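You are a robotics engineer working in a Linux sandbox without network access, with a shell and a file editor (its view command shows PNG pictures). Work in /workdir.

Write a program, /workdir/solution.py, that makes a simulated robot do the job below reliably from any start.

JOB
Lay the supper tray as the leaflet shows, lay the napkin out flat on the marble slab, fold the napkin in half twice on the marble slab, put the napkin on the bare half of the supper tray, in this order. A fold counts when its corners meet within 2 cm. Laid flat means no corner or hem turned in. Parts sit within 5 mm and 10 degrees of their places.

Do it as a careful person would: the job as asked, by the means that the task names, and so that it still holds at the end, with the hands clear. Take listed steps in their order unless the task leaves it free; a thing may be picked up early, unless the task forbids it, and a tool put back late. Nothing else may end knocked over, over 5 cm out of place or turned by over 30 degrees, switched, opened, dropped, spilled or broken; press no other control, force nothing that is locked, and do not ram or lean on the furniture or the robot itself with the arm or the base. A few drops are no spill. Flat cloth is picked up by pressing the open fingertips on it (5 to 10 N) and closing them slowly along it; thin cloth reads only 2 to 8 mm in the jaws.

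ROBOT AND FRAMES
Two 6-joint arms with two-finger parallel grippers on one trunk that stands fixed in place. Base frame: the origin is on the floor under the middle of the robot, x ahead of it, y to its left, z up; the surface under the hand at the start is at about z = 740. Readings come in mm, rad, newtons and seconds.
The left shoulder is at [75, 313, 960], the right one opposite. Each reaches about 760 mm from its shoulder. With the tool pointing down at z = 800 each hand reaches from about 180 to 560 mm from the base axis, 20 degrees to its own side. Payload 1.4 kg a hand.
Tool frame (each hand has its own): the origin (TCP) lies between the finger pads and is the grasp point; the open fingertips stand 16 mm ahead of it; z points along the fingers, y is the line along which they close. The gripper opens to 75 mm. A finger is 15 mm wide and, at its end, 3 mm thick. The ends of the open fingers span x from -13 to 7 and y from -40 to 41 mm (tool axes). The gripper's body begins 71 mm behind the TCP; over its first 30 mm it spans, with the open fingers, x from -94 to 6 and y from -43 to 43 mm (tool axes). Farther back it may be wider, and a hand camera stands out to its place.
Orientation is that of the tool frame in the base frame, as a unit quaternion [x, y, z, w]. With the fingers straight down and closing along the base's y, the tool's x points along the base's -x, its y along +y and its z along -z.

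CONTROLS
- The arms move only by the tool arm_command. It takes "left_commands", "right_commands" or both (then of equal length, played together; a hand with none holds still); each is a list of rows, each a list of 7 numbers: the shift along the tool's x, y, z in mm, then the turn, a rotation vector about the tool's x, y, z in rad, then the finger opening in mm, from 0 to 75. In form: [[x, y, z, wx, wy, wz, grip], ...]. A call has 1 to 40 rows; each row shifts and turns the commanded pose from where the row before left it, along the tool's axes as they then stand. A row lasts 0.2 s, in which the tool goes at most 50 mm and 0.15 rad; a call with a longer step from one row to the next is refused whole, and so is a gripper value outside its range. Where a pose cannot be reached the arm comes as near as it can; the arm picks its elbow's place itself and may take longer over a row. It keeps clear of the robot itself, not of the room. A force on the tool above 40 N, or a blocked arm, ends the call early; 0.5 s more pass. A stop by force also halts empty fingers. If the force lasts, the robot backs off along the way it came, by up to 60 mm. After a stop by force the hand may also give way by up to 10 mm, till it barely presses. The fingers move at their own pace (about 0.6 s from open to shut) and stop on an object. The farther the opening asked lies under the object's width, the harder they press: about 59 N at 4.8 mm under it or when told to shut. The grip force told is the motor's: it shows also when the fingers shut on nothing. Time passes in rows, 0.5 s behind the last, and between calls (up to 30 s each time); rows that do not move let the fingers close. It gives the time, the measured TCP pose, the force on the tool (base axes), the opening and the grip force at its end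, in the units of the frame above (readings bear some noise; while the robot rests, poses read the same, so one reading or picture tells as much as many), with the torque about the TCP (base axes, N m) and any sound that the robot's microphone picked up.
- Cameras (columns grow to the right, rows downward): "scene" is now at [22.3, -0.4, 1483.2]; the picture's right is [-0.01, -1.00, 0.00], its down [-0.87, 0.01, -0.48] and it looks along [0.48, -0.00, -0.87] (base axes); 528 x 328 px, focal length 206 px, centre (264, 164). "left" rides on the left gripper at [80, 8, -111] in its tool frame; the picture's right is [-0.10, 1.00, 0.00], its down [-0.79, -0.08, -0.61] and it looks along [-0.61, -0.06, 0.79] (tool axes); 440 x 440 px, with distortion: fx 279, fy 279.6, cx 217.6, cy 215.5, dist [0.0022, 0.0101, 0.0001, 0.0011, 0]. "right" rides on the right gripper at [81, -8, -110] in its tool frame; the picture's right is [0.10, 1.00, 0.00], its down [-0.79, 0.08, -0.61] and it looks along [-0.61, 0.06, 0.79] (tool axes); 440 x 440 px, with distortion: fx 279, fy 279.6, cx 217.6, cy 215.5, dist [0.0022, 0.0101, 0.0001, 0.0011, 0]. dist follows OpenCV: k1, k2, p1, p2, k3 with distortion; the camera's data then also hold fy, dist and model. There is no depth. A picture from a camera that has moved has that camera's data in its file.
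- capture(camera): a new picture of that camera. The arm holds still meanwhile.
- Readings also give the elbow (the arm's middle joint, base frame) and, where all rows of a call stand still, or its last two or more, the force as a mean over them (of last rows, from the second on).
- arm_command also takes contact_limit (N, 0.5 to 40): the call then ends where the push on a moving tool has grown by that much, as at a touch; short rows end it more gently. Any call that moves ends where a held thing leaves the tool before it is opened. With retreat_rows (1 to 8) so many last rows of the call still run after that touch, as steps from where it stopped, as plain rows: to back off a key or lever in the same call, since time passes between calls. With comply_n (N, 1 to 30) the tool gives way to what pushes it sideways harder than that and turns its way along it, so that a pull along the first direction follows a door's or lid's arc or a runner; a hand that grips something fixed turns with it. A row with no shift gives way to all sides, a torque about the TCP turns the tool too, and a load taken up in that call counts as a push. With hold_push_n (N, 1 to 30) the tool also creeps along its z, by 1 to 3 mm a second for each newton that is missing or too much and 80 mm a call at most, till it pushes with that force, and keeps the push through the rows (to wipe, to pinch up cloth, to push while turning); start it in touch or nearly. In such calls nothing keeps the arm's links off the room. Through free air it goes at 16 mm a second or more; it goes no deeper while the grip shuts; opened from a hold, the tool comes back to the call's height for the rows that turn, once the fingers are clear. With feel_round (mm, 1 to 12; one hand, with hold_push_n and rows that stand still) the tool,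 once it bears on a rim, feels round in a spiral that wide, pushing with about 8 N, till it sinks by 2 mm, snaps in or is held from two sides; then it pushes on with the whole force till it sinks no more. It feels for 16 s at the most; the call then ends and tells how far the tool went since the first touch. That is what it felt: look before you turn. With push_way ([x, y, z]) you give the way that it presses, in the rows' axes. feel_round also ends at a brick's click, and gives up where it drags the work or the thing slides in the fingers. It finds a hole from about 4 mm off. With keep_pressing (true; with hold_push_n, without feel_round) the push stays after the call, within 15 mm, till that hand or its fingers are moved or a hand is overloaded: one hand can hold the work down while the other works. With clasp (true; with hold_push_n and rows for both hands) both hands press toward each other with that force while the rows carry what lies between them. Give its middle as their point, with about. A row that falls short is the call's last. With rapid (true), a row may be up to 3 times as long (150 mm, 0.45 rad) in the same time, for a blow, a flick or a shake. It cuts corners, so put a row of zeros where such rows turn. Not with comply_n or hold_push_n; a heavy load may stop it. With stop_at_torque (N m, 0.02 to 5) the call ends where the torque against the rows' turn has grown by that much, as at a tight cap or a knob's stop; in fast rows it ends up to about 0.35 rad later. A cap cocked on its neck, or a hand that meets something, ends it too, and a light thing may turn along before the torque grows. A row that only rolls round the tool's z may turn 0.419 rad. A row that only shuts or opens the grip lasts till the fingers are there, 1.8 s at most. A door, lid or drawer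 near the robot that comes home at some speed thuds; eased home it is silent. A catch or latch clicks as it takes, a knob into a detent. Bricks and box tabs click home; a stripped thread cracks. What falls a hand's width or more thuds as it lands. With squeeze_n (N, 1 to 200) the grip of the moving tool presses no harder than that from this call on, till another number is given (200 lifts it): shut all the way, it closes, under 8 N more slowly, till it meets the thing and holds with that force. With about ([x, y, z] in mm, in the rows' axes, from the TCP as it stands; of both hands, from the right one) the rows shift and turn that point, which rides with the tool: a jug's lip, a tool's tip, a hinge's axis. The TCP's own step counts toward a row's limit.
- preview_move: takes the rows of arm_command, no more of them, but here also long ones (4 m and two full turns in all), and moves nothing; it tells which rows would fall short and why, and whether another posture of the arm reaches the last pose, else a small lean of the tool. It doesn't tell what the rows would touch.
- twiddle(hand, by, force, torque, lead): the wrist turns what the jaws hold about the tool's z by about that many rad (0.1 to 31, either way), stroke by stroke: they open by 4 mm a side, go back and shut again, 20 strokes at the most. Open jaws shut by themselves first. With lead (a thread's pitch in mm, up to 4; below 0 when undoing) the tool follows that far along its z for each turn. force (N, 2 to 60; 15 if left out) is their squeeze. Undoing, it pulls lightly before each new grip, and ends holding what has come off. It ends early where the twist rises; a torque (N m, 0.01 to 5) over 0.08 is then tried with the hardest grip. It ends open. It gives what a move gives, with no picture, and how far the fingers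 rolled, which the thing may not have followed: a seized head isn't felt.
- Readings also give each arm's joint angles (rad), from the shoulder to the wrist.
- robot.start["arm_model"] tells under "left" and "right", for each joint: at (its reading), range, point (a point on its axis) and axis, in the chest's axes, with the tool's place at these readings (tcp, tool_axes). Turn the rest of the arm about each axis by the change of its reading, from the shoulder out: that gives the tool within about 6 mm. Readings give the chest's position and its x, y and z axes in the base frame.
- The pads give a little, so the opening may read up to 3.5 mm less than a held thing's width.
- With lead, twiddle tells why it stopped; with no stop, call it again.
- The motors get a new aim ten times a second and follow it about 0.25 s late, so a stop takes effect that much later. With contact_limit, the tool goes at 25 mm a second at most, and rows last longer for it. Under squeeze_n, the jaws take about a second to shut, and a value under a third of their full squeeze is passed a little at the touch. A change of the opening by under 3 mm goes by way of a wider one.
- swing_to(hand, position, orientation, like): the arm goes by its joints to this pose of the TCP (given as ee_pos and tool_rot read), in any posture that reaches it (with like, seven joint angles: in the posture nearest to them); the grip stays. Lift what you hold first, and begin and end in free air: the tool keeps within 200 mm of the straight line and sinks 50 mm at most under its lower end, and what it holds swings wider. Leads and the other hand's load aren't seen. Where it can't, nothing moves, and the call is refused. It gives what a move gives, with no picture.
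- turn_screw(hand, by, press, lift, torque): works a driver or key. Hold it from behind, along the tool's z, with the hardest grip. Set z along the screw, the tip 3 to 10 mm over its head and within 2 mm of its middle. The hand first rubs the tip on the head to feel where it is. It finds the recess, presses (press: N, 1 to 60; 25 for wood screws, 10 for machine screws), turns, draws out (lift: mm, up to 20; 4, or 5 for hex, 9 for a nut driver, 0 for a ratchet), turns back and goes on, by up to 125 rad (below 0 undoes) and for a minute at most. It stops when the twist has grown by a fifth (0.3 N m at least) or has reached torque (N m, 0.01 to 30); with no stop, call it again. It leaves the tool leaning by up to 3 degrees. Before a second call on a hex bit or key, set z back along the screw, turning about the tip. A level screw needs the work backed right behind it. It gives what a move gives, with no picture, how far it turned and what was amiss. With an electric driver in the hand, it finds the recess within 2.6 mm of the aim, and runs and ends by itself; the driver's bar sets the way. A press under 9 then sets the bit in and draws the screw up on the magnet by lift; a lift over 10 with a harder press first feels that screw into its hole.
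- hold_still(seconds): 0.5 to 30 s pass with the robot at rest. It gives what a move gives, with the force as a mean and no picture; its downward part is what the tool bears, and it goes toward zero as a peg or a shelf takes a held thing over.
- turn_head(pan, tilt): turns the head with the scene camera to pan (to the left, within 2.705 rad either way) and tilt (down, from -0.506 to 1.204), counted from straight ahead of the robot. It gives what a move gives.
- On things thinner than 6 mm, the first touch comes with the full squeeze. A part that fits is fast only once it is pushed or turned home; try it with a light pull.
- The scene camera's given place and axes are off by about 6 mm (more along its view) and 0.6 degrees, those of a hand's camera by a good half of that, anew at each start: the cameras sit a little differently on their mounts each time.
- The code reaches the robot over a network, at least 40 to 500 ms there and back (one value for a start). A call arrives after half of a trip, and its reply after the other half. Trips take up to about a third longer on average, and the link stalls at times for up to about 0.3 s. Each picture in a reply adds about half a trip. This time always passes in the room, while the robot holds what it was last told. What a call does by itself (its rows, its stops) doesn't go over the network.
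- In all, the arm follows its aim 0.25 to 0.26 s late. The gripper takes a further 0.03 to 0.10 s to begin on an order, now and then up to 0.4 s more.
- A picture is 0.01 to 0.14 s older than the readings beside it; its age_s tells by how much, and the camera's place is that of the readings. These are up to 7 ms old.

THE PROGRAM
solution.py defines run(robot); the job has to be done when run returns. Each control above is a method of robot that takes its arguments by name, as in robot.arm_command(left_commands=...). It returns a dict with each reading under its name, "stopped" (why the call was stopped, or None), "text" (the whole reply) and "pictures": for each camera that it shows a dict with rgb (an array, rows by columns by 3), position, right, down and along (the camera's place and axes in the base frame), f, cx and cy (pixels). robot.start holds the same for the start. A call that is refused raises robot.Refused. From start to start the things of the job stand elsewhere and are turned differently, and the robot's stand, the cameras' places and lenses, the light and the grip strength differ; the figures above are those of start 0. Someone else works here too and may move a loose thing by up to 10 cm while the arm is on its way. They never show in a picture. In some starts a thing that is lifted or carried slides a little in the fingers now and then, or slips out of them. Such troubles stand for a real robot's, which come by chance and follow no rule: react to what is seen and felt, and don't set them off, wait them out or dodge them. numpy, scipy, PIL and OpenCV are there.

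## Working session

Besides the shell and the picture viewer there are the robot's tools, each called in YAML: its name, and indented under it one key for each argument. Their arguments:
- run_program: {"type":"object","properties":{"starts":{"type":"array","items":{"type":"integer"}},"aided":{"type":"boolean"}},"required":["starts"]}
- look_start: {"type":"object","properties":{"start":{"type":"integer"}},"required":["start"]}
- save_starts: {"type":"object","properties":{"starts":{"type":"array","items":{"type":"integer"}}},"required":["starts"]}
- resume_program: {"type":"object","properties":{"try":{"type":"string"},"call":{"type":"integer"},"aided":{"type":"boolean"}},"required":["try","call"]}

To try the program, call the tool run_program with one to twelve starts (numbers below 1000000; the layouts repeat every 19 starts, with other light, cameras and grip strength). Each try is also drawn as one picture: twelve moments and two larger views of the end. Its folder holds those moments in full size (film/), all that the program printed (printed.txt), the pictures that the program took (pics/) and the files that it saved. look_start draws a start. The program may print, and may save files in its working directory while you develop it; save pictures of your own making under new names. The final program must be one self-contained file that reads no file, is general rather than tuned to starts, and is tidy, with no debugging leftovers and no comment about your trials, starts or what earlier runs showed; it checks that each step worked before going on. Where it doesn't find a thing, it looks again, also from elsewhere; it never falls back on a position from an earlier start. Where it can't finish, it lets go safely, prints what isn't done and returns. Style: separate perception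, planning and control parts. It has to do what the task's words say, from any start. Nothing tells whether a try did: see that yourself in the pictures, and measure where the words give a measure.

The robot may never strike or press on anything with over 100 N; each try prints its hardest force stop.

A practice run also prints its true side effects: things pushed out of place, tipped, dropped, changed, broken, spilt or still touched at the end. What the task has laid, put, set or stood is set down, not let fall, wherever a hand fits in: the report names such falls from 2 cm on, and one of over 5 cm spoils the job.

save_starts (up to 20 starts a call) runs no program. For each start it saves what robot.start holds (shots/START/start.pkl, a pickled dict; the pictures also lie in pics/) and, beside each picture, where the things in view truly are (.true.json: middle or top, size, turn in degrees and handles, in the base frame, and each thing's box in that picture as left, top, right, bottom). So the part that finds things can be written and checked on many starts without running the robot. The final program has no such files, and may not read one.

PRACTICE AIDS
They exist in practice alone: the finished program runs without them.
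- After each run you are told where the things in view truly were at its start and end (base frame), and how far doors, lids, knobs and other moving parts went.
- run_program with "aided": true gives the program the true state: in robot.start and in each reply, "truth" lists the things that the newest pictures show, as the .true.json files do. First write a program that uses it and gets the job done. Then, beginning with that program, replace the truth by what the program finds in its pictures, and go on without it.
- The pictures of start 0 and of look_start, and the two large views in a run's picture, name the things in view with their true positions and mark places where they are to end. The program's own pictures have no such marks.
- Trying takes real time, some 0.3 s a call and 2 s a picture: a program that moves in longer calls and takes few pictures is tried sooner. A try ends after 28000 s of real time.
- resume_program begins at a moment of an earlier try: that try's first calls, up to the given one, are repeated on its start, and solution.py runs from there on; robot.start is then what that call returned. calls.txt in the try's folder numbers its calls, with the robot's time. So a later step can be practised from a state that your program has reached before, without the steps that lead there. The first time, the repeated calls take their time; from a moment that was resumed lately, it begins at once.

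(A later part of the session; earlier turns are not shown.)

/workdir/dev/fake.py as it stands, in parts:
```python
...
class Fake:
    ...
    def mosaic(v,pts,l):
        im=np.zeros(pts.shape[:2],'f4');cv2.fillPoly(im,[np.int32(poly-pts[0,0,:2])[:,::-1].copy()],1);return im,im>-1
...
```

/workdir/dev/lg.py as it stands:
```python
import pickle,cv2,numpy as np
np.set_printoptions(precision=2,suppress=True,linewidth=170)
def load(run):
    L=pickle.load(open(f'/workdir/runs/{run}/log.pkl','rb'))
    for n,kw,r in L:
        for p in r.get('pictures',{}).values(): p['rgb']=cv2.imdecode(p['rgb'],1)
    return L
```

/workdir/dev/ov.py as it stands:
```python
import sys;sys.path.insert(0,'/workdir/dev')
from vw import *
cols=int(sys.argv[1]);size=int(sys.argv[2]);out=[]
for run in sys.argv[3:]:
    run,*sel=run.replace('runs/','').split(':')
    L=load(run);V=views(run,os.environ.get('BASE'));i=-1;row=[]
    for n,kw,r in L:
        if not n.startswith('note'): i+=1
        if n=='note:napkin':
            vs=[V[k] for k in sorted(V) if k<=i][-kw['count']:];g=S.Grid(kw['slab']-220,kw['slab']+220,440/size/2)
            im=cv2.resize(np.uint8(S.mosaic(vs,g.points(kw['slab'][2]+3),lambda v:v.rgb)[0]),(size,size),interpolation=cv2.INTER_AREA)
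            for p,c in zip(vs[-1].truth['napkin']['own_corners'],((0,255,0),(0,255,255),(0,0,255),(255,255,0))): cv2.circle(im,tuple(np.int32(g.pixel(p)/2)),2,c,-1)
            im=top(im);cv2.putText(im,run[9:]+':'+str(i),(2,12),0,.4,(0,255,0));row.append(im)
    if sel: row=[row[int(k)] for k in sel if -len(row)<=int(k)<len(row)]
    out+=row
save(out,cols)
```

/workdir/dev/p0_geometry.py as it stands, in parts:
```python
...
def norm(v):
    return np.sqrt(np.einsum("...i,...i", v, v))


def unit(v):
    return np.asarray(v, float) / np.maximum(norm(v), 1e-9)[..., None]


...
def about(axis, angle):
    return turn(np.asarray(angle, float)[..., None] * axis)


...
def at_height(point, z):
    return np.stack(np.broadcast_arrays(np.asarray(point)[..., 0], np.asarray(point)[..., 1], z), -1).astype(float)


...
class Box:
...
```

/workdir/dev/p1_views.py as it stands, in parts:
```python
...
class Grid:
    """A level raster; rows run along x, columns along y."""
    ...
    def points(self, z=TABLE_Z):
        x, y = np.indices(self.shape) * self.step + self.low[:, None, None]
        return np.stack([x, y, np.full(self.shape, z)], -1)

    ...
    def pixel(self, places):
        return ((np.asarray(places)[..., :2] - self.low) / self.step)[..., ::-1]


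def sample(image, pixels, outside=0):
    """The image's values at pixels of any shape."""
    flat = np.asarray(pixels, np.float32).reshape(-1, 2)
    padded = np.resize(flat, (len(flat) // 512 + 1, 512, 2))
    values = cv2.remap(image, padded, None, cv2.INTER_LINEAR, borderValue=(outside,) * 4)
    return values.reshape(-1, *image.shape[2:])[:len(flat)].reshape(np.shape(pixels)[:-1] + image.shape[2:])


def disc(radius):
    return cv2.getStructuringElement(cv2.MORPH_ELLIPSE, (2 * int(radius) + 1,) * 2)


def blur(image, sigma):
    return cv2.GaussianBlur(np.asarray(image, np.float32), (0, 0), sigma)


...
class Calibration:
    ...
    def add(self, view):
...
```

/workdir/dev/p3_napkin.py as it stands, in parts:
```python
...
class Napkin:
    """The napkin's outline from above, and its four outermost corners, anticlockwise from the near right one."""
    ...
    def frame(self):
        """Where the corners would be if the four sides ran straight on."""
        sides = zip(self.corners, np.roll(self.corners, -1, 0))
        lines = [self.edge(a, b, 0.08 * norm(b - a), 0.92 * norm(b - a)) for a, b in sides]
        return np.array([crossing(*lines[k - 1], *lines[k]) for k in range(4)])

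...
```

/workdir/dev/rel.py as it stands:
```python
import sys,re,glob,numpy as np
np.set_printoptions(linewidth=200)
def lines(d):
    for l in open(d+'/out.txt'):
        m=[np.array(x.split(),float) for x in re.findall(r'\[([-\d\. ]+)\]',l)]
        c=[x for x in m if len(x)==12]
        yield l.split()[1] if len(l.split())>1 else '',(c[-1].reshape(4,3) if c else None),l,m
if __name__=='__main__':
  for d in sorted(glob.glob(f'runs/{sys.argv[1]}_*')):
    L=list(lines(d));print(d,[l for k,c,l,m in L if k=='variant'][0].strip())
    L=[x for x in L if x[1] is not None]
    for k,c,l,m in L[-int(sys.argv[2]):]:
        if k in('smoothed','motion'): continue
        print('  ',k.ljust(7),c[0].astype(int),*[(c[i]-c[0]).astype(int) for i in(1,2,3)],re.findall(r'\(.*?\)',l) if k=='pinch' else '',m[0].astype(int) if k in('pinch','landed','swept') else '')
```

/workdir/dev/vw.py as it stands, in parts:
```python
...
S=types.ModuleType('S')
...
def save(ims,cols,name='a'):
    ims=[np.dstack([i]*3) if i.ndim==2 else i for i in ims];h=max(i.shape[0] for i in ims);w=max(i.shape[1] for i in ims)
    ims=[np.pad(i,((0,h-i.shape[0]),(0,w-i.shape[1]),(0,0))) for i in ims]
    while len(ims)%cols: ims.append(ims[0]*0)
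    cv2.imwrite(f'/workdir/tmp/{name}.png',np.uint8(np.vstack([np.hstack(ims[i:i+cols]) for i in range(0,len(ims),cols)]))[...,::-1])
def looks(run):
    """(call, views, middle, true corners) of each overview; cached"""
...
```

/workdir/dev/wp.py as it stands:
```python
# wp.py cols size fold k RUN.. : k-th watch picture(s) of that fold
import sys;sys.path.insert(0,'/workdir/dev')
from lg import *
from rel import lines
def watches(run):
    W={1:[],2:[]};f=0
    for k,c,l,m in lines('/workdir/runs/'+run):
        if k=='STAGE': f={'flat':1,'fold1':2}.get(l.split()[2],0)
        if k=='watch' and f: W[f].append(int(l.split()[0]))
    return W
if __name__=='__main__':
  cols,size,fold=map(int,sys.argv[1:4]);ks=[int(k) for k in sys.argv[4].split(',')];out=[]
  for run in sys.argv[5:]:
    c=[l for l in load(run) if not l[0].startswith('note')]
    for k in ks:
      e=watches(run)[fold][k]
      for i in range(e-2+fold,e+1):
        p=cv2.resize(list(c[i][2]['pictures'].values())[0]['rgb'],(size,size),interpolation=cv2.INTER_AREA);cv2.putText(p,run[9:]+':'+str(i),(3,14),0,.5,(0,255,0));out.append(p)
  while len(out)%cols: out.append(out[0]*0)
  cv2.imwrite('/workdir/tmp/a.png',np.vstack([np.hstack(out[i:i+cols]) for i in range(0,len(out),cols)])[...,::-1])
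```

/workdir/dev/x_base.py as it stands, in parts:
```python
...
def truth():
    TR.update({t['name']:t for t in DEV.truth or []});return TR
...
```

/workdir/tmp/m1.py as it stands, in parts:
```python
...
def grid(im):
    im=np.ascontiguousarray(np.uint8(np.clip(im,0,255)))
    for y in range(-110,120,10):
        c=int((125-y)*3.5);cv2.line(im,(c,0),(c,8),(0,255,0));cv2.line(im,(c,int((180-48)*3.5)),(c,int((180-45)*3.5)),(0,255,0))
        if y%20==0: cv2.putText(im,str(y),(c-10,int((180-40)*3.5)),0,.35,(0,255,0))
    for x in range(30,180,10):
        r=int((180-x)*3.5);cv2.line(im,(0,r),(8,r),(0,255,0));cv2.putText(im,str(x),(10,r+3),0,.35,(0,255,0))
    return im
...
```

View /workdir/tmp/a.png

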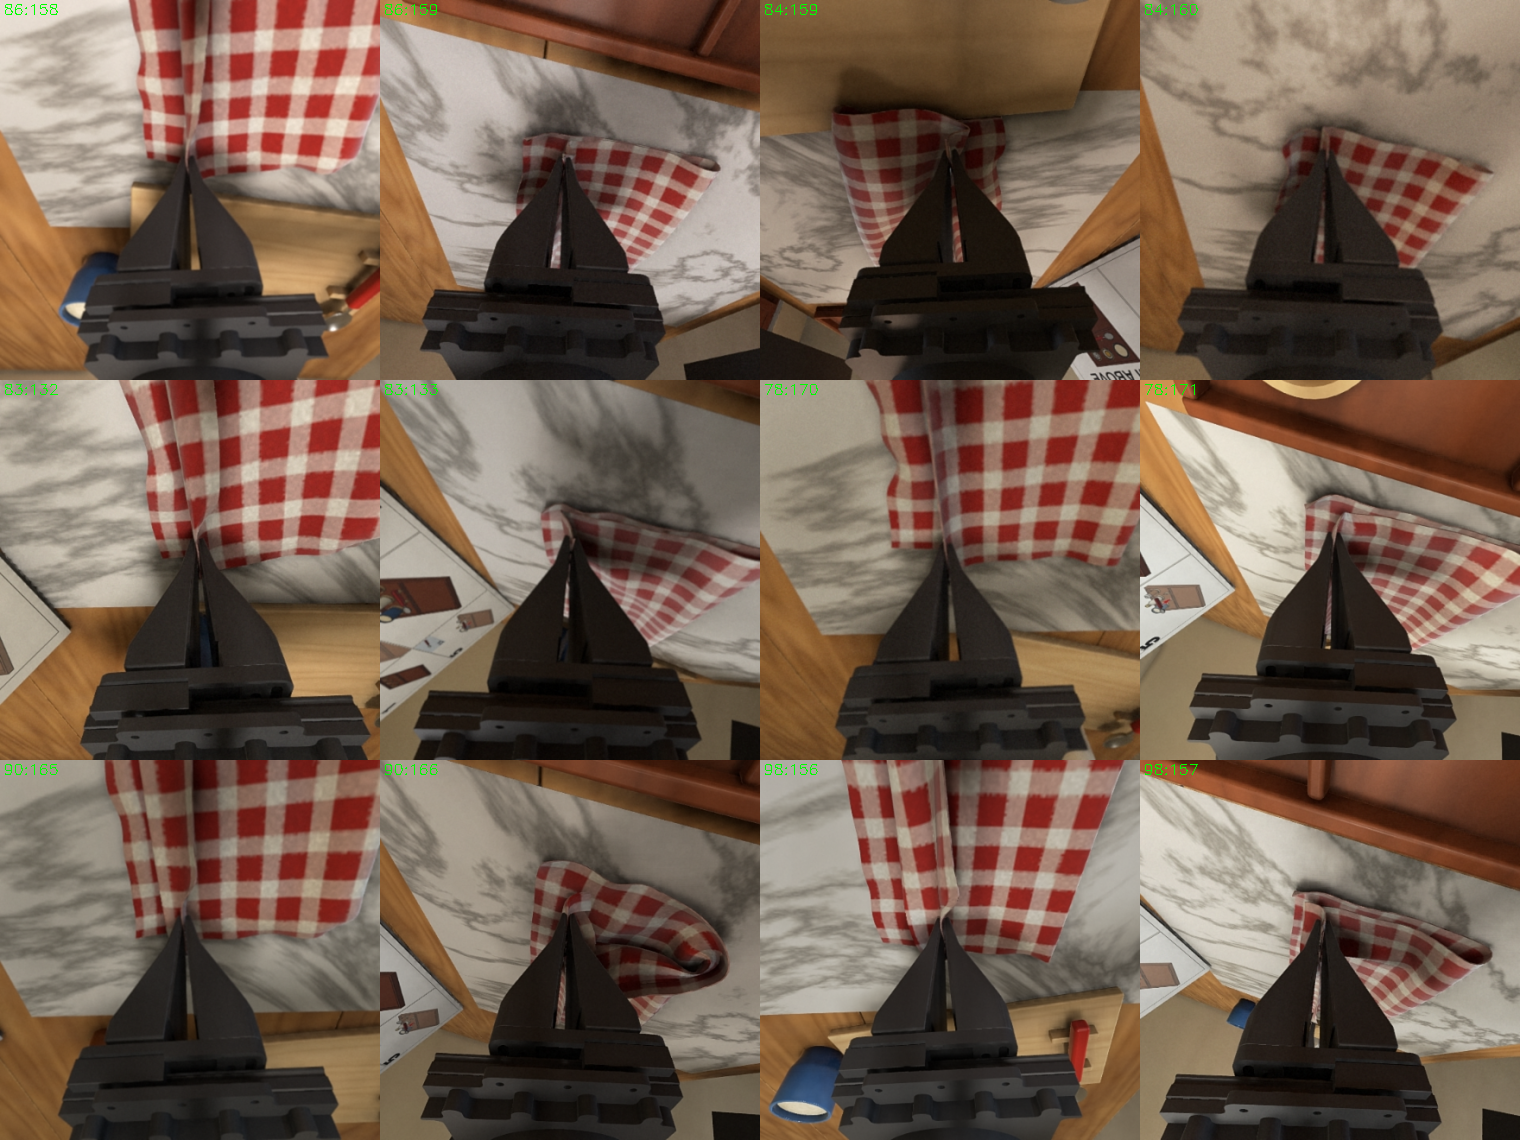

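```bash
cd /workdir
cat > dev/cache.py <<'E'
# cached overview mosaics: (run, call, stage, Napkin-like data, true corners, open)
import sys;sys.path.insert(0,'/workdir/dev')
from vw import *
class FarTray:
    def distance(s,p): return np.full(p.shape[:-1],99.)
def overviews(run):
    f=f'/workdir/tmp/o_{run}.pkl'
    if not os.path.exists(f):
        out=[]
        for i,vs,m,C,o in looks(run):
            g=S.Grid(m-260,m+260);pts=g.points(m[2]+3);red,seen=S.mosaic(vs,pts,lambda v:v.redness);rgb=np.uint8(S.mosaic(vs,pts,lambda v:v.rgb)[0])
            out.append(dict(run=run,call=i,m=m,C=C,open=o,red=np.float16(red),seen=seen,rgb=cv2.imencode('.jpg',rgb)[1],tray=np.array(vs[-1].truth['supper tray']['centre']),eye=[v.place for v in vs]))
        pickle.dump(out,open(f,'wb'))
    O=pickle.load(open(f,'rb'));st={int(l.split()[0]):l.split()[2] for l in open(f'/workdir/runs/{run}/out.txt') if ' STAGE ' in l}
    for o in O: o['stage']=st.get(o['call'],'')
    return O
def napkin(o):
    keep=S.mosaic;S.mosaic=lambda *a:(np.float32(o['red']),o['seen'])
    try: return S.Napkin([],o['m'],S.Box(o['tray'],[170,115,11]))
    finally: S.mosaic=keep
def runs(*ns): return [d.split('/')[-1] for n in ns for d in sorted(glob.glob(f'/workdir/runs/{n}_*'))]
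if __name__=='__main__':
    for r in runs(*sys.argv[1:]): overviews(r)
E
(python3 dev/cache.py 033 029 & python3 dev/cache.py 034 035; wait); ls tmp/o_* | wc -l; du -sh tmp; df -h . | tail -1
```

```text
48
2.1G	tmp
/dev/vda        252G  9.2G   73G  12% /
```

```bash
cd /workdir && cat > tmp/lat.py <<'E'
import sys;sys.path.insert(0,'/workdir/dev')
from cache import *
np.set_printoptions(precision=1,suppress=True,linewidth=200)
PER=23.3
def checks(d,pale):
    return (d>=0)*np.clip(.5+(1-2*pale)*1.5*np.cos(2*np.pi*d/PER),0,1)
def fit(N):
    F=N.frame();R=20;span=np.arange(-12,72.);wide=np.arange(-12-R,72.+R);T={}
    for k in range(4):
        for spin in np.linspace(-.12,.12,5):
            ways=S.unit(F[[(k+1)%4,k-1]]-F[k])@S.about(S.UP,spin)
            patch=S.sample(N.pattern,N.grid.pixel(F[k]+wide[:,None,None]*ways[0]+wide[:,None]*ways[1]))
            for p in(0,1):
              for q in(0,1):
                m=cv2.matchTemplate(patch,np.float32(np.outer(checks(span,p),checks(span,q))),cv2.TM_CCOEFF_NORMED)
                if m.max()>T.get((k,p,q),(-9,))[0]: T[k,p,q]=m.max(),F[k]+(np.array(np.unravel_index(m.argmax(),m.shape))-R)@ways
    H=[]
    for p in(0,1):
        for q in(0,1):
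            pale=[p,q,1-p,1-q];r=[T[k,pale[k-1],pale[k]] for k in range(4)];H.append((sum(x[0] for x in r),pale,np.array([x[0] for x in r]),np.array([x[1] for x in r])))
    H.sort(key=lambda h:-h[0]);return H[0][0]-H[1][0],*H[0][1:]
def cycles(N,K):
    out=[]
    for k in range(4):
        a,b=K[k],K[(k+1)%4];t=np.linspace(0,1,200);inw=np.cross(S.UP,S.unit(b-a));ia,ib=S.unit(K[k-1]-a),S.unit(K[(k+2)%4]-b)
        d=np.arange(24,48.)[:,None,None];pr=S.sample(N.pattern,N.grid.pixel((a+d*ia)*(1-t[:,None])+(b+d*ib)*t[:,None])).mean(0)
        n=np.arange(8,14,.1);out.append(n[abs(np.exp(2j*np.pi*n[:,None]*t)@(pr-pr.mean())).argmax()])
    return np.array(out)
if __name__=='__main__':
  for r in runs(*sys.argv[1:]):
    for o in overviews(r):
        if o['stage']=='flat':
            N=napkin(o);mg,pale,sc,K=fit(N);C=o['C'];C=C[[S.norm((C-k)[:,:2]).argmin() for k in K]];E=(K-C)[:,:2]
            print(r[2:],f'{mg:.2f}',pale,(sc*100).astype(int),'g',E.mean(0),(E-E.mean(0)).round().astype(int).ravel(),'z',(C[:,2]-740).astype(int),cycles(N,K),S.norm(K[:,None]-N.outline).min(1).astype(int))
E
python3 tmp/lat.py 033 034 035
```

```text
3_start40 0.15 [1, 0, 0, 1] [84 80 69 82] g [-10.9   7.5] [  9   0   5   8 -16 -16   2   8] z [7 1 1 1] [12.5 11.8 11.7 12.1] [ 4  5 17  7]
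3_start41 0.01 [1, 0, 0, 1] [81 86 72 80] g [-2.3 -3. ] [  1   5   2   2  10 -21 -12  14] z [9 1 1 1] [12.6 11.7 12.5 12.3] [ 7  6  3 12]
3_start45 0.02 [1, 1, 0, 0] [83 58 79 78] g [6.7 6.3] [  5  -9  -8  -1 -17   7  20   4] z [ 7  8 12 14] [11.5 12.5 10.7 12.3] [1 6 6 1]
3_start46 0.01 [1, 1, 0, 0] [82 83 78 82] g [-0.  -1.5] [  9   4   1   1  -7 -10  -3   5] z [ 2 15  8 18] [11.5 11.7 11.5 12.3] [1 2 7 2]
3_start48 0.00 [1, 0, 0, 1] [81 85 75 76] g [-8.7  1.4] [ -2   2   6   7  -9 -20   5  10] z [13  1  1  2] [12.3 11.8 10.7 12.3] [10  5 14  0]
3_start51 0.07 [1, 1, 0, 0] [85 88 70 80] g [ 0.5 -7.2] [  3   8  -9   8  -5 -14  12  -2] z [3 1 1 1] [11.5 11.7 11.6 11.5] [2 3 4 0]
3_start52 0.04 [1, 1, 0, 0] [77 79 82 82] g [-0.3  2.7] [ 10   7  -4   4  -8 -14   3   3] z [ 6  9  2 14] [11.5 11.7 11.4 12.4] [2 3 8 0]
3_start55 0.02 [0, 0, 1, 1] [80 77 73 82] g [-4.1 -0.7] [  1   6   5  12 -10 -12   4  -6] z [13  1  1  1] [12.3 11.6 11.7 11.5] [2 0 3 3]
3_start64 0.08 [1, 0, 0, 1] [87 85 64 72] g [-9.4 -0.1] [  6   4   8   8 -13 -10  -1  -1] z [6 1 1 1] [12.4 11.7 11.5 11.5] [ 6  4 11  2]
3_start67 0.01 [1, 1, 0, 0] [82 86 77 79] g [ 0.4 -0.6] [10 -5 -2 -5 -6  6 -2  3] z [ 3 11  6 16] [11.5 12.5 11.5 12.5] [ 1  4 11 15]
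3_start70 0.09 [1, 0, 0, 1] [87 86 73 76] g [-2.3 -7.6] [  2   5   4   4   8 -20 -14  12] z [5 1 1 1] [12.4 11.7 12.4 11.6] [4 5 3 1]
3_start71 0.00 [1, 0, 0, 1] [81 82 75 80] g [1.8 5.4] [ 17   0   3  -4 -22   3   3   0] z [ 1 14  3 15] [11.3 12.5 10.7 12.5] [0 5 4 3]
4_start10 0.00 [1, 0, 0, 1] [84 81 81 77] g [-4.4 -8.5] [  1  -3  15  -8 -14   5  -2   6] z [12 21  3 16] [12.3 12.4 11.8 12.4] [ 7  8  3 10]
4_start13 0.06 [1, 1, 0, 0] [72 82 80 82] g [ 2.6 -3.3] [ 8  2 -2 -9 -7  3  2  5] z [ 7 18  1 13] [11.3 12.5 11.5 12.6] [0 4 4 0]
4_start14 0.02 [1, 0, 0, 1] [88 84 75 82] g [-6.3  6.4] [  4  -4   8  -2 -14   5   2   0] z [ 7  7  5 13] [12.4 12.5 11.6 12.5] [5 7 4 7]
4_start17 0.04 [1, 1, 0, 0] [83 74 81 83] g [-0.8 -6.4] [  8   8  -6   1  -7 -17   4   8] z [ 4 10  3 12] [11.6 11.6 11.5 12.3] [0 6 7 0]
4_start2 0.00 [1, 0, 0, 1] [87 79 75 79] g [-9.1  8.3] [  7  -6  11   0 -16   4  -3   2] z [ 1 16  4 14] [12.5 12.5 11.8 12.3] [5 4 1 5]
4_start21 0.01 [1, 1, 0, 0] [82 84 82 81] g [-3.3 10.5] [10 -1 -9 -4 -6  5  5  0] z [ 4 10  9 13] [11.5 12.4 11.6 12.4] [0 5 4 0]
4_start26 0.03 [1, 0, 0, 1] [88 82 74 81] g [-6.9  0.6] [  4   4  15   3 -18 -13  -1   6] z [ 2  8  5 15] [12.3 11.8 11.7 12.4] [ 5  8 17  7]
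4_start27 0.03 [1, 0, 0, 1] [86 82 75 81] g [-3.4 -3.2] [  1   3  19   1 -15 -11  -6   6] z [ 1 19  6 17] [12.3 11.6 11.6 12.3] [ 4  7 16  7]
4_start3 0.11 [1, 0, 0, 1] [87 84 76 80] g [-2.3 -3.8] [  1  -1   1   4 -19 -13  16  10] z [ 1 13  8 14] [12.3 11.8 10.8 12.1] [ 5  5 16  1]
4_start7 0.04 [1, 0, 0, 1] [84 80 78 74] g [-0.3  7.5] [  0  -5   2  -6 -17   9  15   1] z [ 3 14 17 14] [12.2 12.6 10.8 12.4] [4 3 3 2]
4_start8 0.04 [1, 0, 0, 1] [86 81 76 84] g [-7.9 -1.4] [  0   0   9  -5 -12   5   4   0] z [ 1  9  3 12] [12.4 12.4 11.7 12.3] [6 7 2 5]
5_start102 0.11 [1, 0, 0, 1] [83 84 65 84] g [-0.3  0.1] [  0   2   4   4   3 -13  -7   8] z [ 2 13  2 13] [12.4 11.8 12.4 12.6] [5 4 3 4]
5_start103 0.07 [1, 0, 0, 1] [86 85 75 85] g [-4.6  1.1] [  3  -4  11  -3 -17   4   2   3] z [ 6 12 11 12] [12.4 12.3 11.9 12.3] [3 5 0 6]
5_start105 0.07 [1, 0, 0, 1] [87 82 68 84] g [-6.8  0.5] [  2   6   7   4 -13 -16   3   6] z [ 1  8  3 13] [12.2 11.9 11.7 12.4] [ 4  7 15  3]
5_start109 0.02 [1, 1, 0, 0] [87 83 80 81] g [-3.9  4.6] [ 11   2  -6   1 -11 -12   6   9] z [ 1 16  1 15] [11.3 11.8 11.4 12.5] [1 4 4 2]
5_start78 0.02 [1, 1, 0, 0] [85 80 80 82] g [-5.   5.5] [  9   1  -1   0 -13 -11   5   9] z [ 1 17  2 14] [11.5 11.8 11.4 12.4] [0 6 9 2]
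5_start79 0.02 [1, 0, 0, 1] [86 81 73 83] g [1.4 1.1] [-4  5 10 -4  3 -9 -9  7] z [ 6 14 10 15] [12.4 11.7 12.5 12.4] [6 9 4 6]
5_start83 0.03 [1, 0, 0, 1] [79 80 74 79] g [-0.2  1. ] [  1  -1  20  -7 -17   6  -4   2] z [ 3 24  4 13] [12.3 12.5 11.6 12.4] [4 6 3 8]
5_start84 0.11 [1, 1, 0, 0] [83 82 80 82] g [-3.6 -0.7] [12  0 -3 -9 -8  7  0  2] z [ 5 18  5 16] [11.4 12.5 11.5 12.4] [0 2 5 2]
5_start86 0.06 [1, 0, 0, 1] [83 84 78 83] g [-3.9 -2.6] [  5  -3   8  -8 -13   6   0   4] z [12 20  7 13] [12.3 12.6 11.7 12.5] [5 8 2 8]
5_start90 0.04 [1, 1, 0, 0] [81 81 80 80] g [-3.2  4.6] [ 10   2  -2   5 -10 -13   2   6] z [ 1  8  6 15] [11.4 11.7 11.5 12.5] [3 5 8 0]
5_start98 0.01 [1, 1, 0, 0] [77 82 79 83] g [ 2.  -7.7] [ 10   2  -8   0  -5 -14   3  12] z [ 1 13  1 14] [11.4 11.6 11.4 12.5] [2 4 7 2]
```

```bash
cd /workdir && cat > tmp/z.py <<'E'
from lat import *
ims=[]
for r in('033_start51','035_start98'):
    o=[o for o in overviews(r) if o['stage']=='flat'][0];N=napkin(o);im=cv2.imdecode(o['rgb'],1)
    for im in(im,np.dstack([np.uint8(np.clip((np.float32(o['red'])+.1)*200,0,255))]*3)):
        im=cv2.resize(im,None,fx=2,fy=2,interpolation=cv2.INTER_CUBIC)
        for p in o['C']: cv2.circle(im,tuple(np.int32(N.grid.pixel(p)*2+1)),2,(0,0,255),-1)
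        ims.append(top(im[170:-170,170:-170]))
save(ims,2)
E
cd tmp; python3 z.py
```

```text
(no output)
```

View /workdir/tmp/a.png

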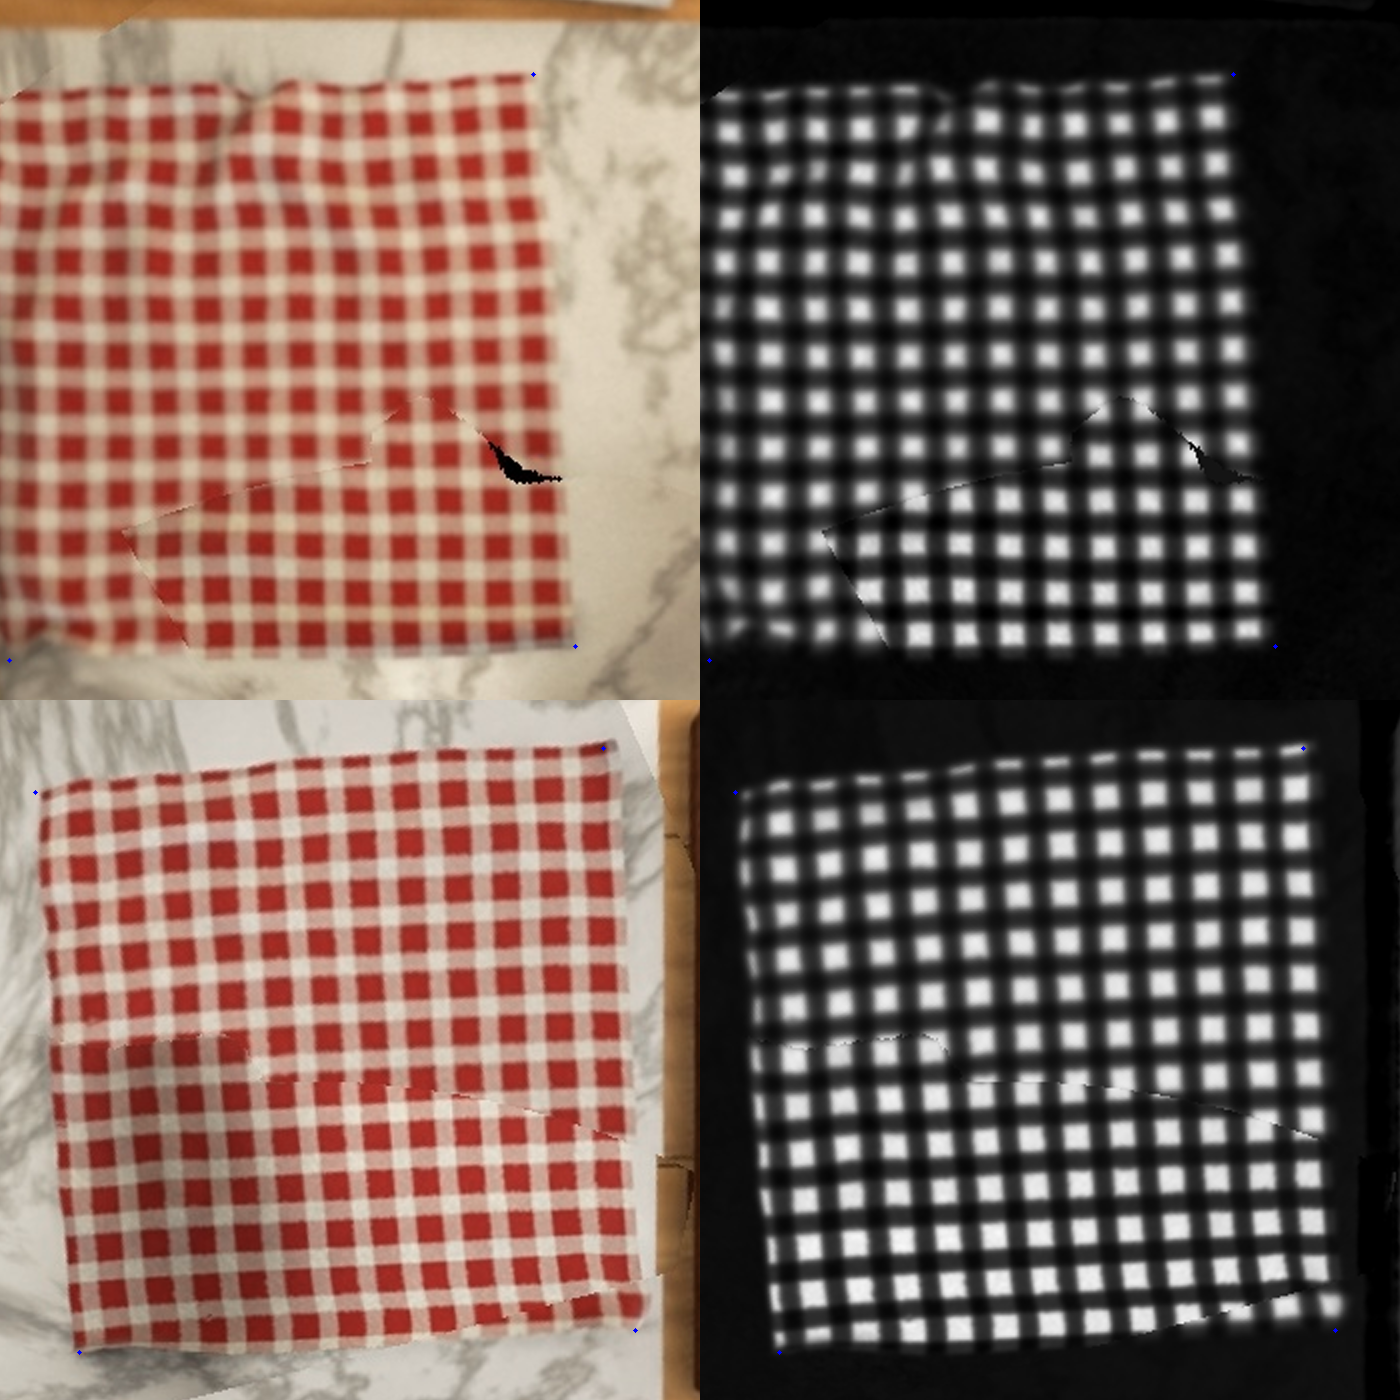

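```bash
cd /workdir && cat > tmp/lat.py <<'E'
import sys;sys.path.insert(0,'/workdir/dev')
from cache import *
np.set_printoptions(precision=1,suppress=True,linewidth=200)
from scipy import ndimage
norm,unit,UP=S.norm,S.unit,S.UP
PER=23.3
class Checks:
    def __init__(s,N):
        s.N=N;soft=S.blur(N.pattern,3);inside=soft>0
        peaks=(soft==cv2.dilate(soft,S.disc(7)))&(soft>.62*np.percentile(soft[soft>.2],98))
        pts=S.at_height(N.grid.place(np.argwhere(peaks)[:,::-1]),740)
        F=N.frame();ways=PER*unit([F[1]-F[0]+F[2]-F[3],F[3]-F[0]+F[2]-F[1]])
        first=norm(pts-N.middle).argmin();idx={first:(0,0)};todo=[first]
        for k in todo:
            for step in((1,0),(-1,0),(0,1),(0,-1)):
                d=norm(pts-pts[k]-step@ways);n=d.argmin()
                if d[n]<6 and n not in idx: idx[n]=tuple(np.add(idx[k],step));todo.append(n)
        s.points=pts[list(idx)];s.index=np.array(list(idx.values()))
        s.index-=[max(range(-11,1),key=lambda lo:((c>=lo)&(c<lo+12)).sum()) for c in s.index.T]
        s.count=((s.index>=0)&(s.index<12)).all(1).sum()
    def place(s,at):
        core=((s.index>=1)&(s.index<11)).all(1);I=s.index[core]-at;d=norm(I);w=np.exp(-(d-d.min())**2/8)[:,None]
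        return np.linalg.lstsq(np.c_[I,1+0*d]*w,s.points[core]*w,rcond=None)[0][2]
    def hems(s):
        H=[]
        for ax in(0,1):
            r=[np.mean([S.sample(s.N.pattern,s.N.grid.pixel(np.array([s.place(np.roll([e+o,t],ax)) for o in(-.15,0,.15)]))).max() for t in range(12)]) for e in(-.85,11.85)]
            H.append((-.95,11.5) if r[0]>r[1] else (-.5,11.95));s.r=getattr(s,'r',[])+r
        return H
    def corners(s):
        (a,b),(c,d)=s.hems();return np.array([s.place(p) for p in((a,c),(b,c),(b,d),(a,d))])
if __name__=='__main__':
  for r in runs(*sys.argv[1:]):
    for o in overviews(r):
        if o['stage']=='flat':
            N=napkin(o);L=Checks(N);K=L.corners();C=o['C'];C=C[[S.norm((C-k)[:,:2]).argmin() for k in K]];E=(K-C)[:,:2];G=(N.frame()-K)[:,:2]
            print(r[2:],L.count,len(L.index),(np.array(L.r)*100).astype(int),'g',E.mean(0),(E-E.mean(0)).round().astype(int).ravel(),'z',(C[:,2]-740).astype(int),'fr',G.round().astype(int).ravel(),S.norm(K[:,None]-N.outline).min(1).astype(int))
E
python3 tmp/lat.py 033 034 035
```

```text
3_start40 144 165 [ 0 83  0 88] g [-5.6 10.1] [ 7 -7 -4  6  0 -3 -3  4] z [7 1 1 1] fr [ 3  2  1 -8 -1  3  2  3] [5 3 2 6]
3_start41 144 153 [ 0 61  0 74] g [-4.2  1. ] [  4   0   0  -1   7  -8 -11   8] z [9 1 1 1] fr [ 5 -1  4 -1  3  2  3  1] [ 7  4  3 12]
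3_start45 144 151 [ 0 60  0 79] g [-0.1  3.3] [-2 -5  7 -5  0  7 -5  3] z [ 7  8 12 14] fr [ 5  2 -3  1 -4  2 14  6] [ 7 16  5 11]
3_start46 144 155 [ 0 66  0 78] g [-0.5  2.7] [ -2  -2  13  -5   3   7 -13   0] z [ 2 15  8 18] fr [ 2  1  0  3 -3  0  3  0] [ 5  7  7 10]
3_start48 143 158 [ 0 74  0 68] g [-9.9  6.5] [ -1  -3   6   3  14  -4 -18   4] z [13  1  1  2] fr [ 4  2  0 -1 -2  0 11 -2] [10  3  8 12]
3_start51 144 148 [ 0 59  0 46] g [-1.   2.7] [-7 -1  1 -1  6 -9  0 12] z [3 1 1 1] fr [ 3 -1 -3 -4 -3  4  6 -8] [ 9  4 12 15]
3_start52 144 156 [ 0 67  0 82] g [-1.8  6.9] [-1  2  7  0  1  2 -8 -4] z [ 6  9  2 14] fr [ 5  0  3  1 -3  0  5  2] [4 6 5 8]
3_start55 144 149 [ 0 48  0 49] g [-0.4 -1.1] [-3 -6  1  2  2 -4  1  8] z [13  1  1  1] fr [ 4  2 -1 -1  4  4  0 -8] [10  5 12 10]
3_start64 144 153 [ 0 63  0 55] g [-3.6  7.9] [ 1 -3  0 -2  8 -7 -9 13] z [6 1 1 1] fr [  0  -1  -2   0 -11   9   4 -12] [ 5  4 11  9]
3_start67 144 152 [ 0 37  0 71] g [ 0.2 -1.2] [ -3  -3  10  -5   4   5 -10   2] z [ 3 11  6 16] fr [ 2  1 -1  1 -6  2  7  4] [ 6  7 18 20]
3_start70 144 149 [ 0 47  0 49] g [-3.2  1.3] [  4  -5   4  -6   6 -15 -13  25] z [5 1 1 1] fr [ 1  1  0  0  4  0 -2 -2] [ 5  5 10 18]
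3_start71 140 147 [ 0 70  0 68] g [-3.5  3.1] [  0  -1   9  -3   5   4 -14  -1] z [ 1 14  3 15] fr [13  1 -1  2 -2  1 14  6] [ 2  6  6 13]
4_start10 144 152 [ 0 47  0 79] g [ 1.  -9.1] [-4 -5 11 -7 -1  5 -6  7] z [12 21  3 16] fr [ 3  3  3  4 -5  3  4  6] [ 8  9 15  9]
4_start13 144 159 [ 0 82  0 80] g [ 2.4 -4.2] [ -7   3   9 -10   6   1  -8   6] z [ 7 18  1 13] fr [ 9  5 -2  1 -3  2  2 -1] [8 8 6 8]
4_start14 144 153 [ 0 45  0 80] g [-1.4  6.6] [-2 -4  3 -3  3  6 -3  1] z [ 7  7  5 13] fr [ 2  1  0  1 -7  0  1 -2] [6 7 6 7]
4_start17 144 154 [ 0 76  0 80] g [-2.1 -1.4] [-3  2  4 -4  3  0 -5  2] z [ 4 10  3 12] fr [ 5  1  5  1 -2 -3  5  3] [6 8 5 8]
4_start2 144 160 [ 0 71  0 86] g [-4.9  9.6] [ 3 -9  4  0 -1  5 -6  4] z [ 1 16  4 14] fr [ 2  2  4 -5 -5  0  7  0] [7 1 4 6]
4_start21 144 150 [ 0 60  0 78] g [-2.2 10.7] [-3 -2  3 -4  5  6 -5  0] z [ 4 10  9 13] fr [ 4 -1 -3  2 -8 -1  4  2] [4 8 6 7]
4_start26 144 153 [ 0 66  0 66] g [-2.6  5.1] [-1  0  9 -1 -2 -1 -6  1] z [ 2  8  5 15] fr [ 0  0  4 -1 -1  0  3 -1] [5 6 0 7]
4_start27 144 162 [ 0 66  0 84] g [0.1 2. ] [ -4  -2  16  -5  -2   8 -10  -1] z [ 1 19  6 17] fr [ 2  0  0  3  0 -2  4  1] [6 7 7 7]
4_start3 144 157 [ 0 79  1 76] g [-4.   1.6] [ 2 -8  2  2 -1  2 -4  4] z [ 1 13  8 14] fr [ 2  1  5 -5 -1  1 11  2] [ 7  2  0 13]
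4_start7 144 166 [ 0 85  0 87] g [-0.3  8. ] [-2 -5  0 -4  6  7 -4  1] z [ 3 14 17 14] fr [ 2  3  5 -6 -3  1  7  1] [ 5  0 10  4]
4_start8 144 153 [ 0 65  0 82] g [-3.  -3.5] [-5 -3  4 -5  2  6 -1  2] z [ 1  9  3 12] fr [ 5  1  0  3 -1 -2  0  0] [8 9 5 4]
5_start102 144 160 [ 0 73  0 85] g [0.7 4.7] [-1 -1  5  0  2  0 -5  1] z [ 2 13  2 13] fr [ 1 -3  2  4  0 -8 -1  3] [3 5 8 2]
5_start103 144 152 [ 0 57  0 73] g [0.2 0.4] [-1 -5  6 -5 -6  6  2  4] z [ 6 12 11 12] fr [3 1 1 1 0 1 1 3] [4 6 4 2]
5_start105 143 160 [ 0 68  0 84] g [-3.2  5.4] [-3  2  5  2  0 -3 -1  0] z [ 1  8  3 13] fr [2 2 3 2 2 3 2 1] [5 6 1 4]
5_start109 144 149 [ 0 71  0 76] g [-4.3  8.5] [-1 -1  6 -1  0  0 -5  2] z [ 1 16  1 15] fr [7 1 3 2 0 2 5 1] [ 6  4 14  6]
5_start78 144 152 [ 0 63  0 74] g [-5.4  9.8] [-2 -4 11 -3 -3  3 -6  4] z [ 1 17  2 14] fr [ 3  3  4  4 -4  2  4  0] [6 8 3 6]
5_start79 143 156 [ 0 75  0 83] g [2.1 6.6] [-4  1  9 -9  3  6 -9  2] z [ 6 14 10 15] fr [-2 -2  1  2  2 -3  3  4] [4 8 8 5]
5_start83 144 159 [ 0 68  0 80] g [6.2 1.3] [-4 -1 14 -9 -2  5 -8  5] z [ 3 24  4 13] fr [ 1  2  1  2 -3 -1  3  0] [3 8 6 7]
5_start84 144 160 [ 0 62  0 82] g [-3.5 -0.9] [  0  -1  12  -6   0   7 -12   1] z [ 5 18  5 16] fr [ 5  1 -4  2  1  0  8  1] [ 5  7  6 12]
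5_start86 144 149 [ 0 64  0 73] g [ 2.5 -0.5] [-3 -2  2 -7  3  5 -3  5] z [12 20  7 13] fr [-3 -3  0  4 -5  0  1  0] [3 6 7 6]
5_start90 144 149 [ 0 62  0 74] g [-4.6  9.3] [-3 -2 11  1 -2  2 -6 -1] z [ 1  8  6 15] fr [2 3 2 5 0 1 6 4] [7 9 1 8]
5_start98 144 154 [ 0 80  0 81] g [ 0.4 -2.7] [-3 -3  4 -5  5  5 -7  4] z [ 1 13  1 14] fr [ 4  4  2  2 -2 -3  4  3] [6 7 9 9]
```

```bash
cd /workdir && python3 dev/ov.py 6 250 035_start97:1:2:3:4:5:6:7:8:9 035_start79:2:3:4:5:6:7 035_start90:2:3:4 035_start109:3 035_start105:3 035_start98:3 035_start78:3 035_start102:3:4; grep -v "LOOK\|landed" runs/035_start97/out.txt | cut -c1-160 | head -24
```

```text
37 cal 0.23523147197693842 1387
37 variant 1
48 pinch [(3.0, -43, 0)] [371 383  12] [369 380  11 365 276   1 297 207   1 219 361   1] 0.31 797.0
62 pinch [(1.8, 91, -9), (1.8, 112, 30)] [325 385  13 349 227  21] [482 390   1 444 300   1 354 210  32 328 405  25] 0.4 791.0
78 swept [245 426   9 246 161   8] [534 433   1 541 156   1 255 158  12 260 439   1] 0.94 754.0
93 pinch [(2.1, 2, 9), (1.2, -38, -4)] [521 191   9 266 184  10] [529 433   1 535 186  11 270 175  22 257 431   1] 0.89 765.0
103 swept [245 436  10 242 150   8] [523 445   4 255 421  15 259 136   1 504 196   1] 0.93 755.0
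118 pinch [(2.7, 38, 9), (1.8, 54, 9)] [505 202  10 266 160   9] [529 438   3 260 416  15 266 144  17 504 192  11] 0.84 769.0
131 swept [244 431   9 247 161  14] [505 463   1 527 182   1 289 161   2 276 413   1] 0.87 760.0
146 smoothed [507 463   1 527 182   1 247 162  13 263 405  12] 0.94 755.0
160 pinch [(1.8, -2, 5), (1.8, -32, -9)] [512 215  12 255 195  12] [506 457   1 522 208  13 261 183  28 260 397  12] 0.89 768.0
171 swept [244 437   9 244 153  10] [529 439   3 258 423  15 257 133   1 508 188   1] 0.94 755.0
186 pinch [(2.1, 38, 14), (2.1, 57, 10)] [512 200  11 268 160  10] [530 435   1 261 418  15 267 140  16 509 187   9] 0.88 776.0
197 swept [244 430   9 244 159  10] [505 442   1 515 158   1 254 141   2 267 398   2] 0.85 763.0
212 smoothed [505 442   1 515 158   1 284 144   2 268 397   1] 0.87 763.0
226 smoothed [507 441   1 518 159   1 237 142  13 263 396   3] 0.95 753.0
Traceback (most recent call last):
  File "solution.py", line 2226, in run
    try: _run(w)
         ~~~~^^^
  File "solution.py", line 2184, in run
    W.lay_flat();W.look()
    ~~~~~~~~~~^^
  File "solution.py", line 2000, in lay_flat
```

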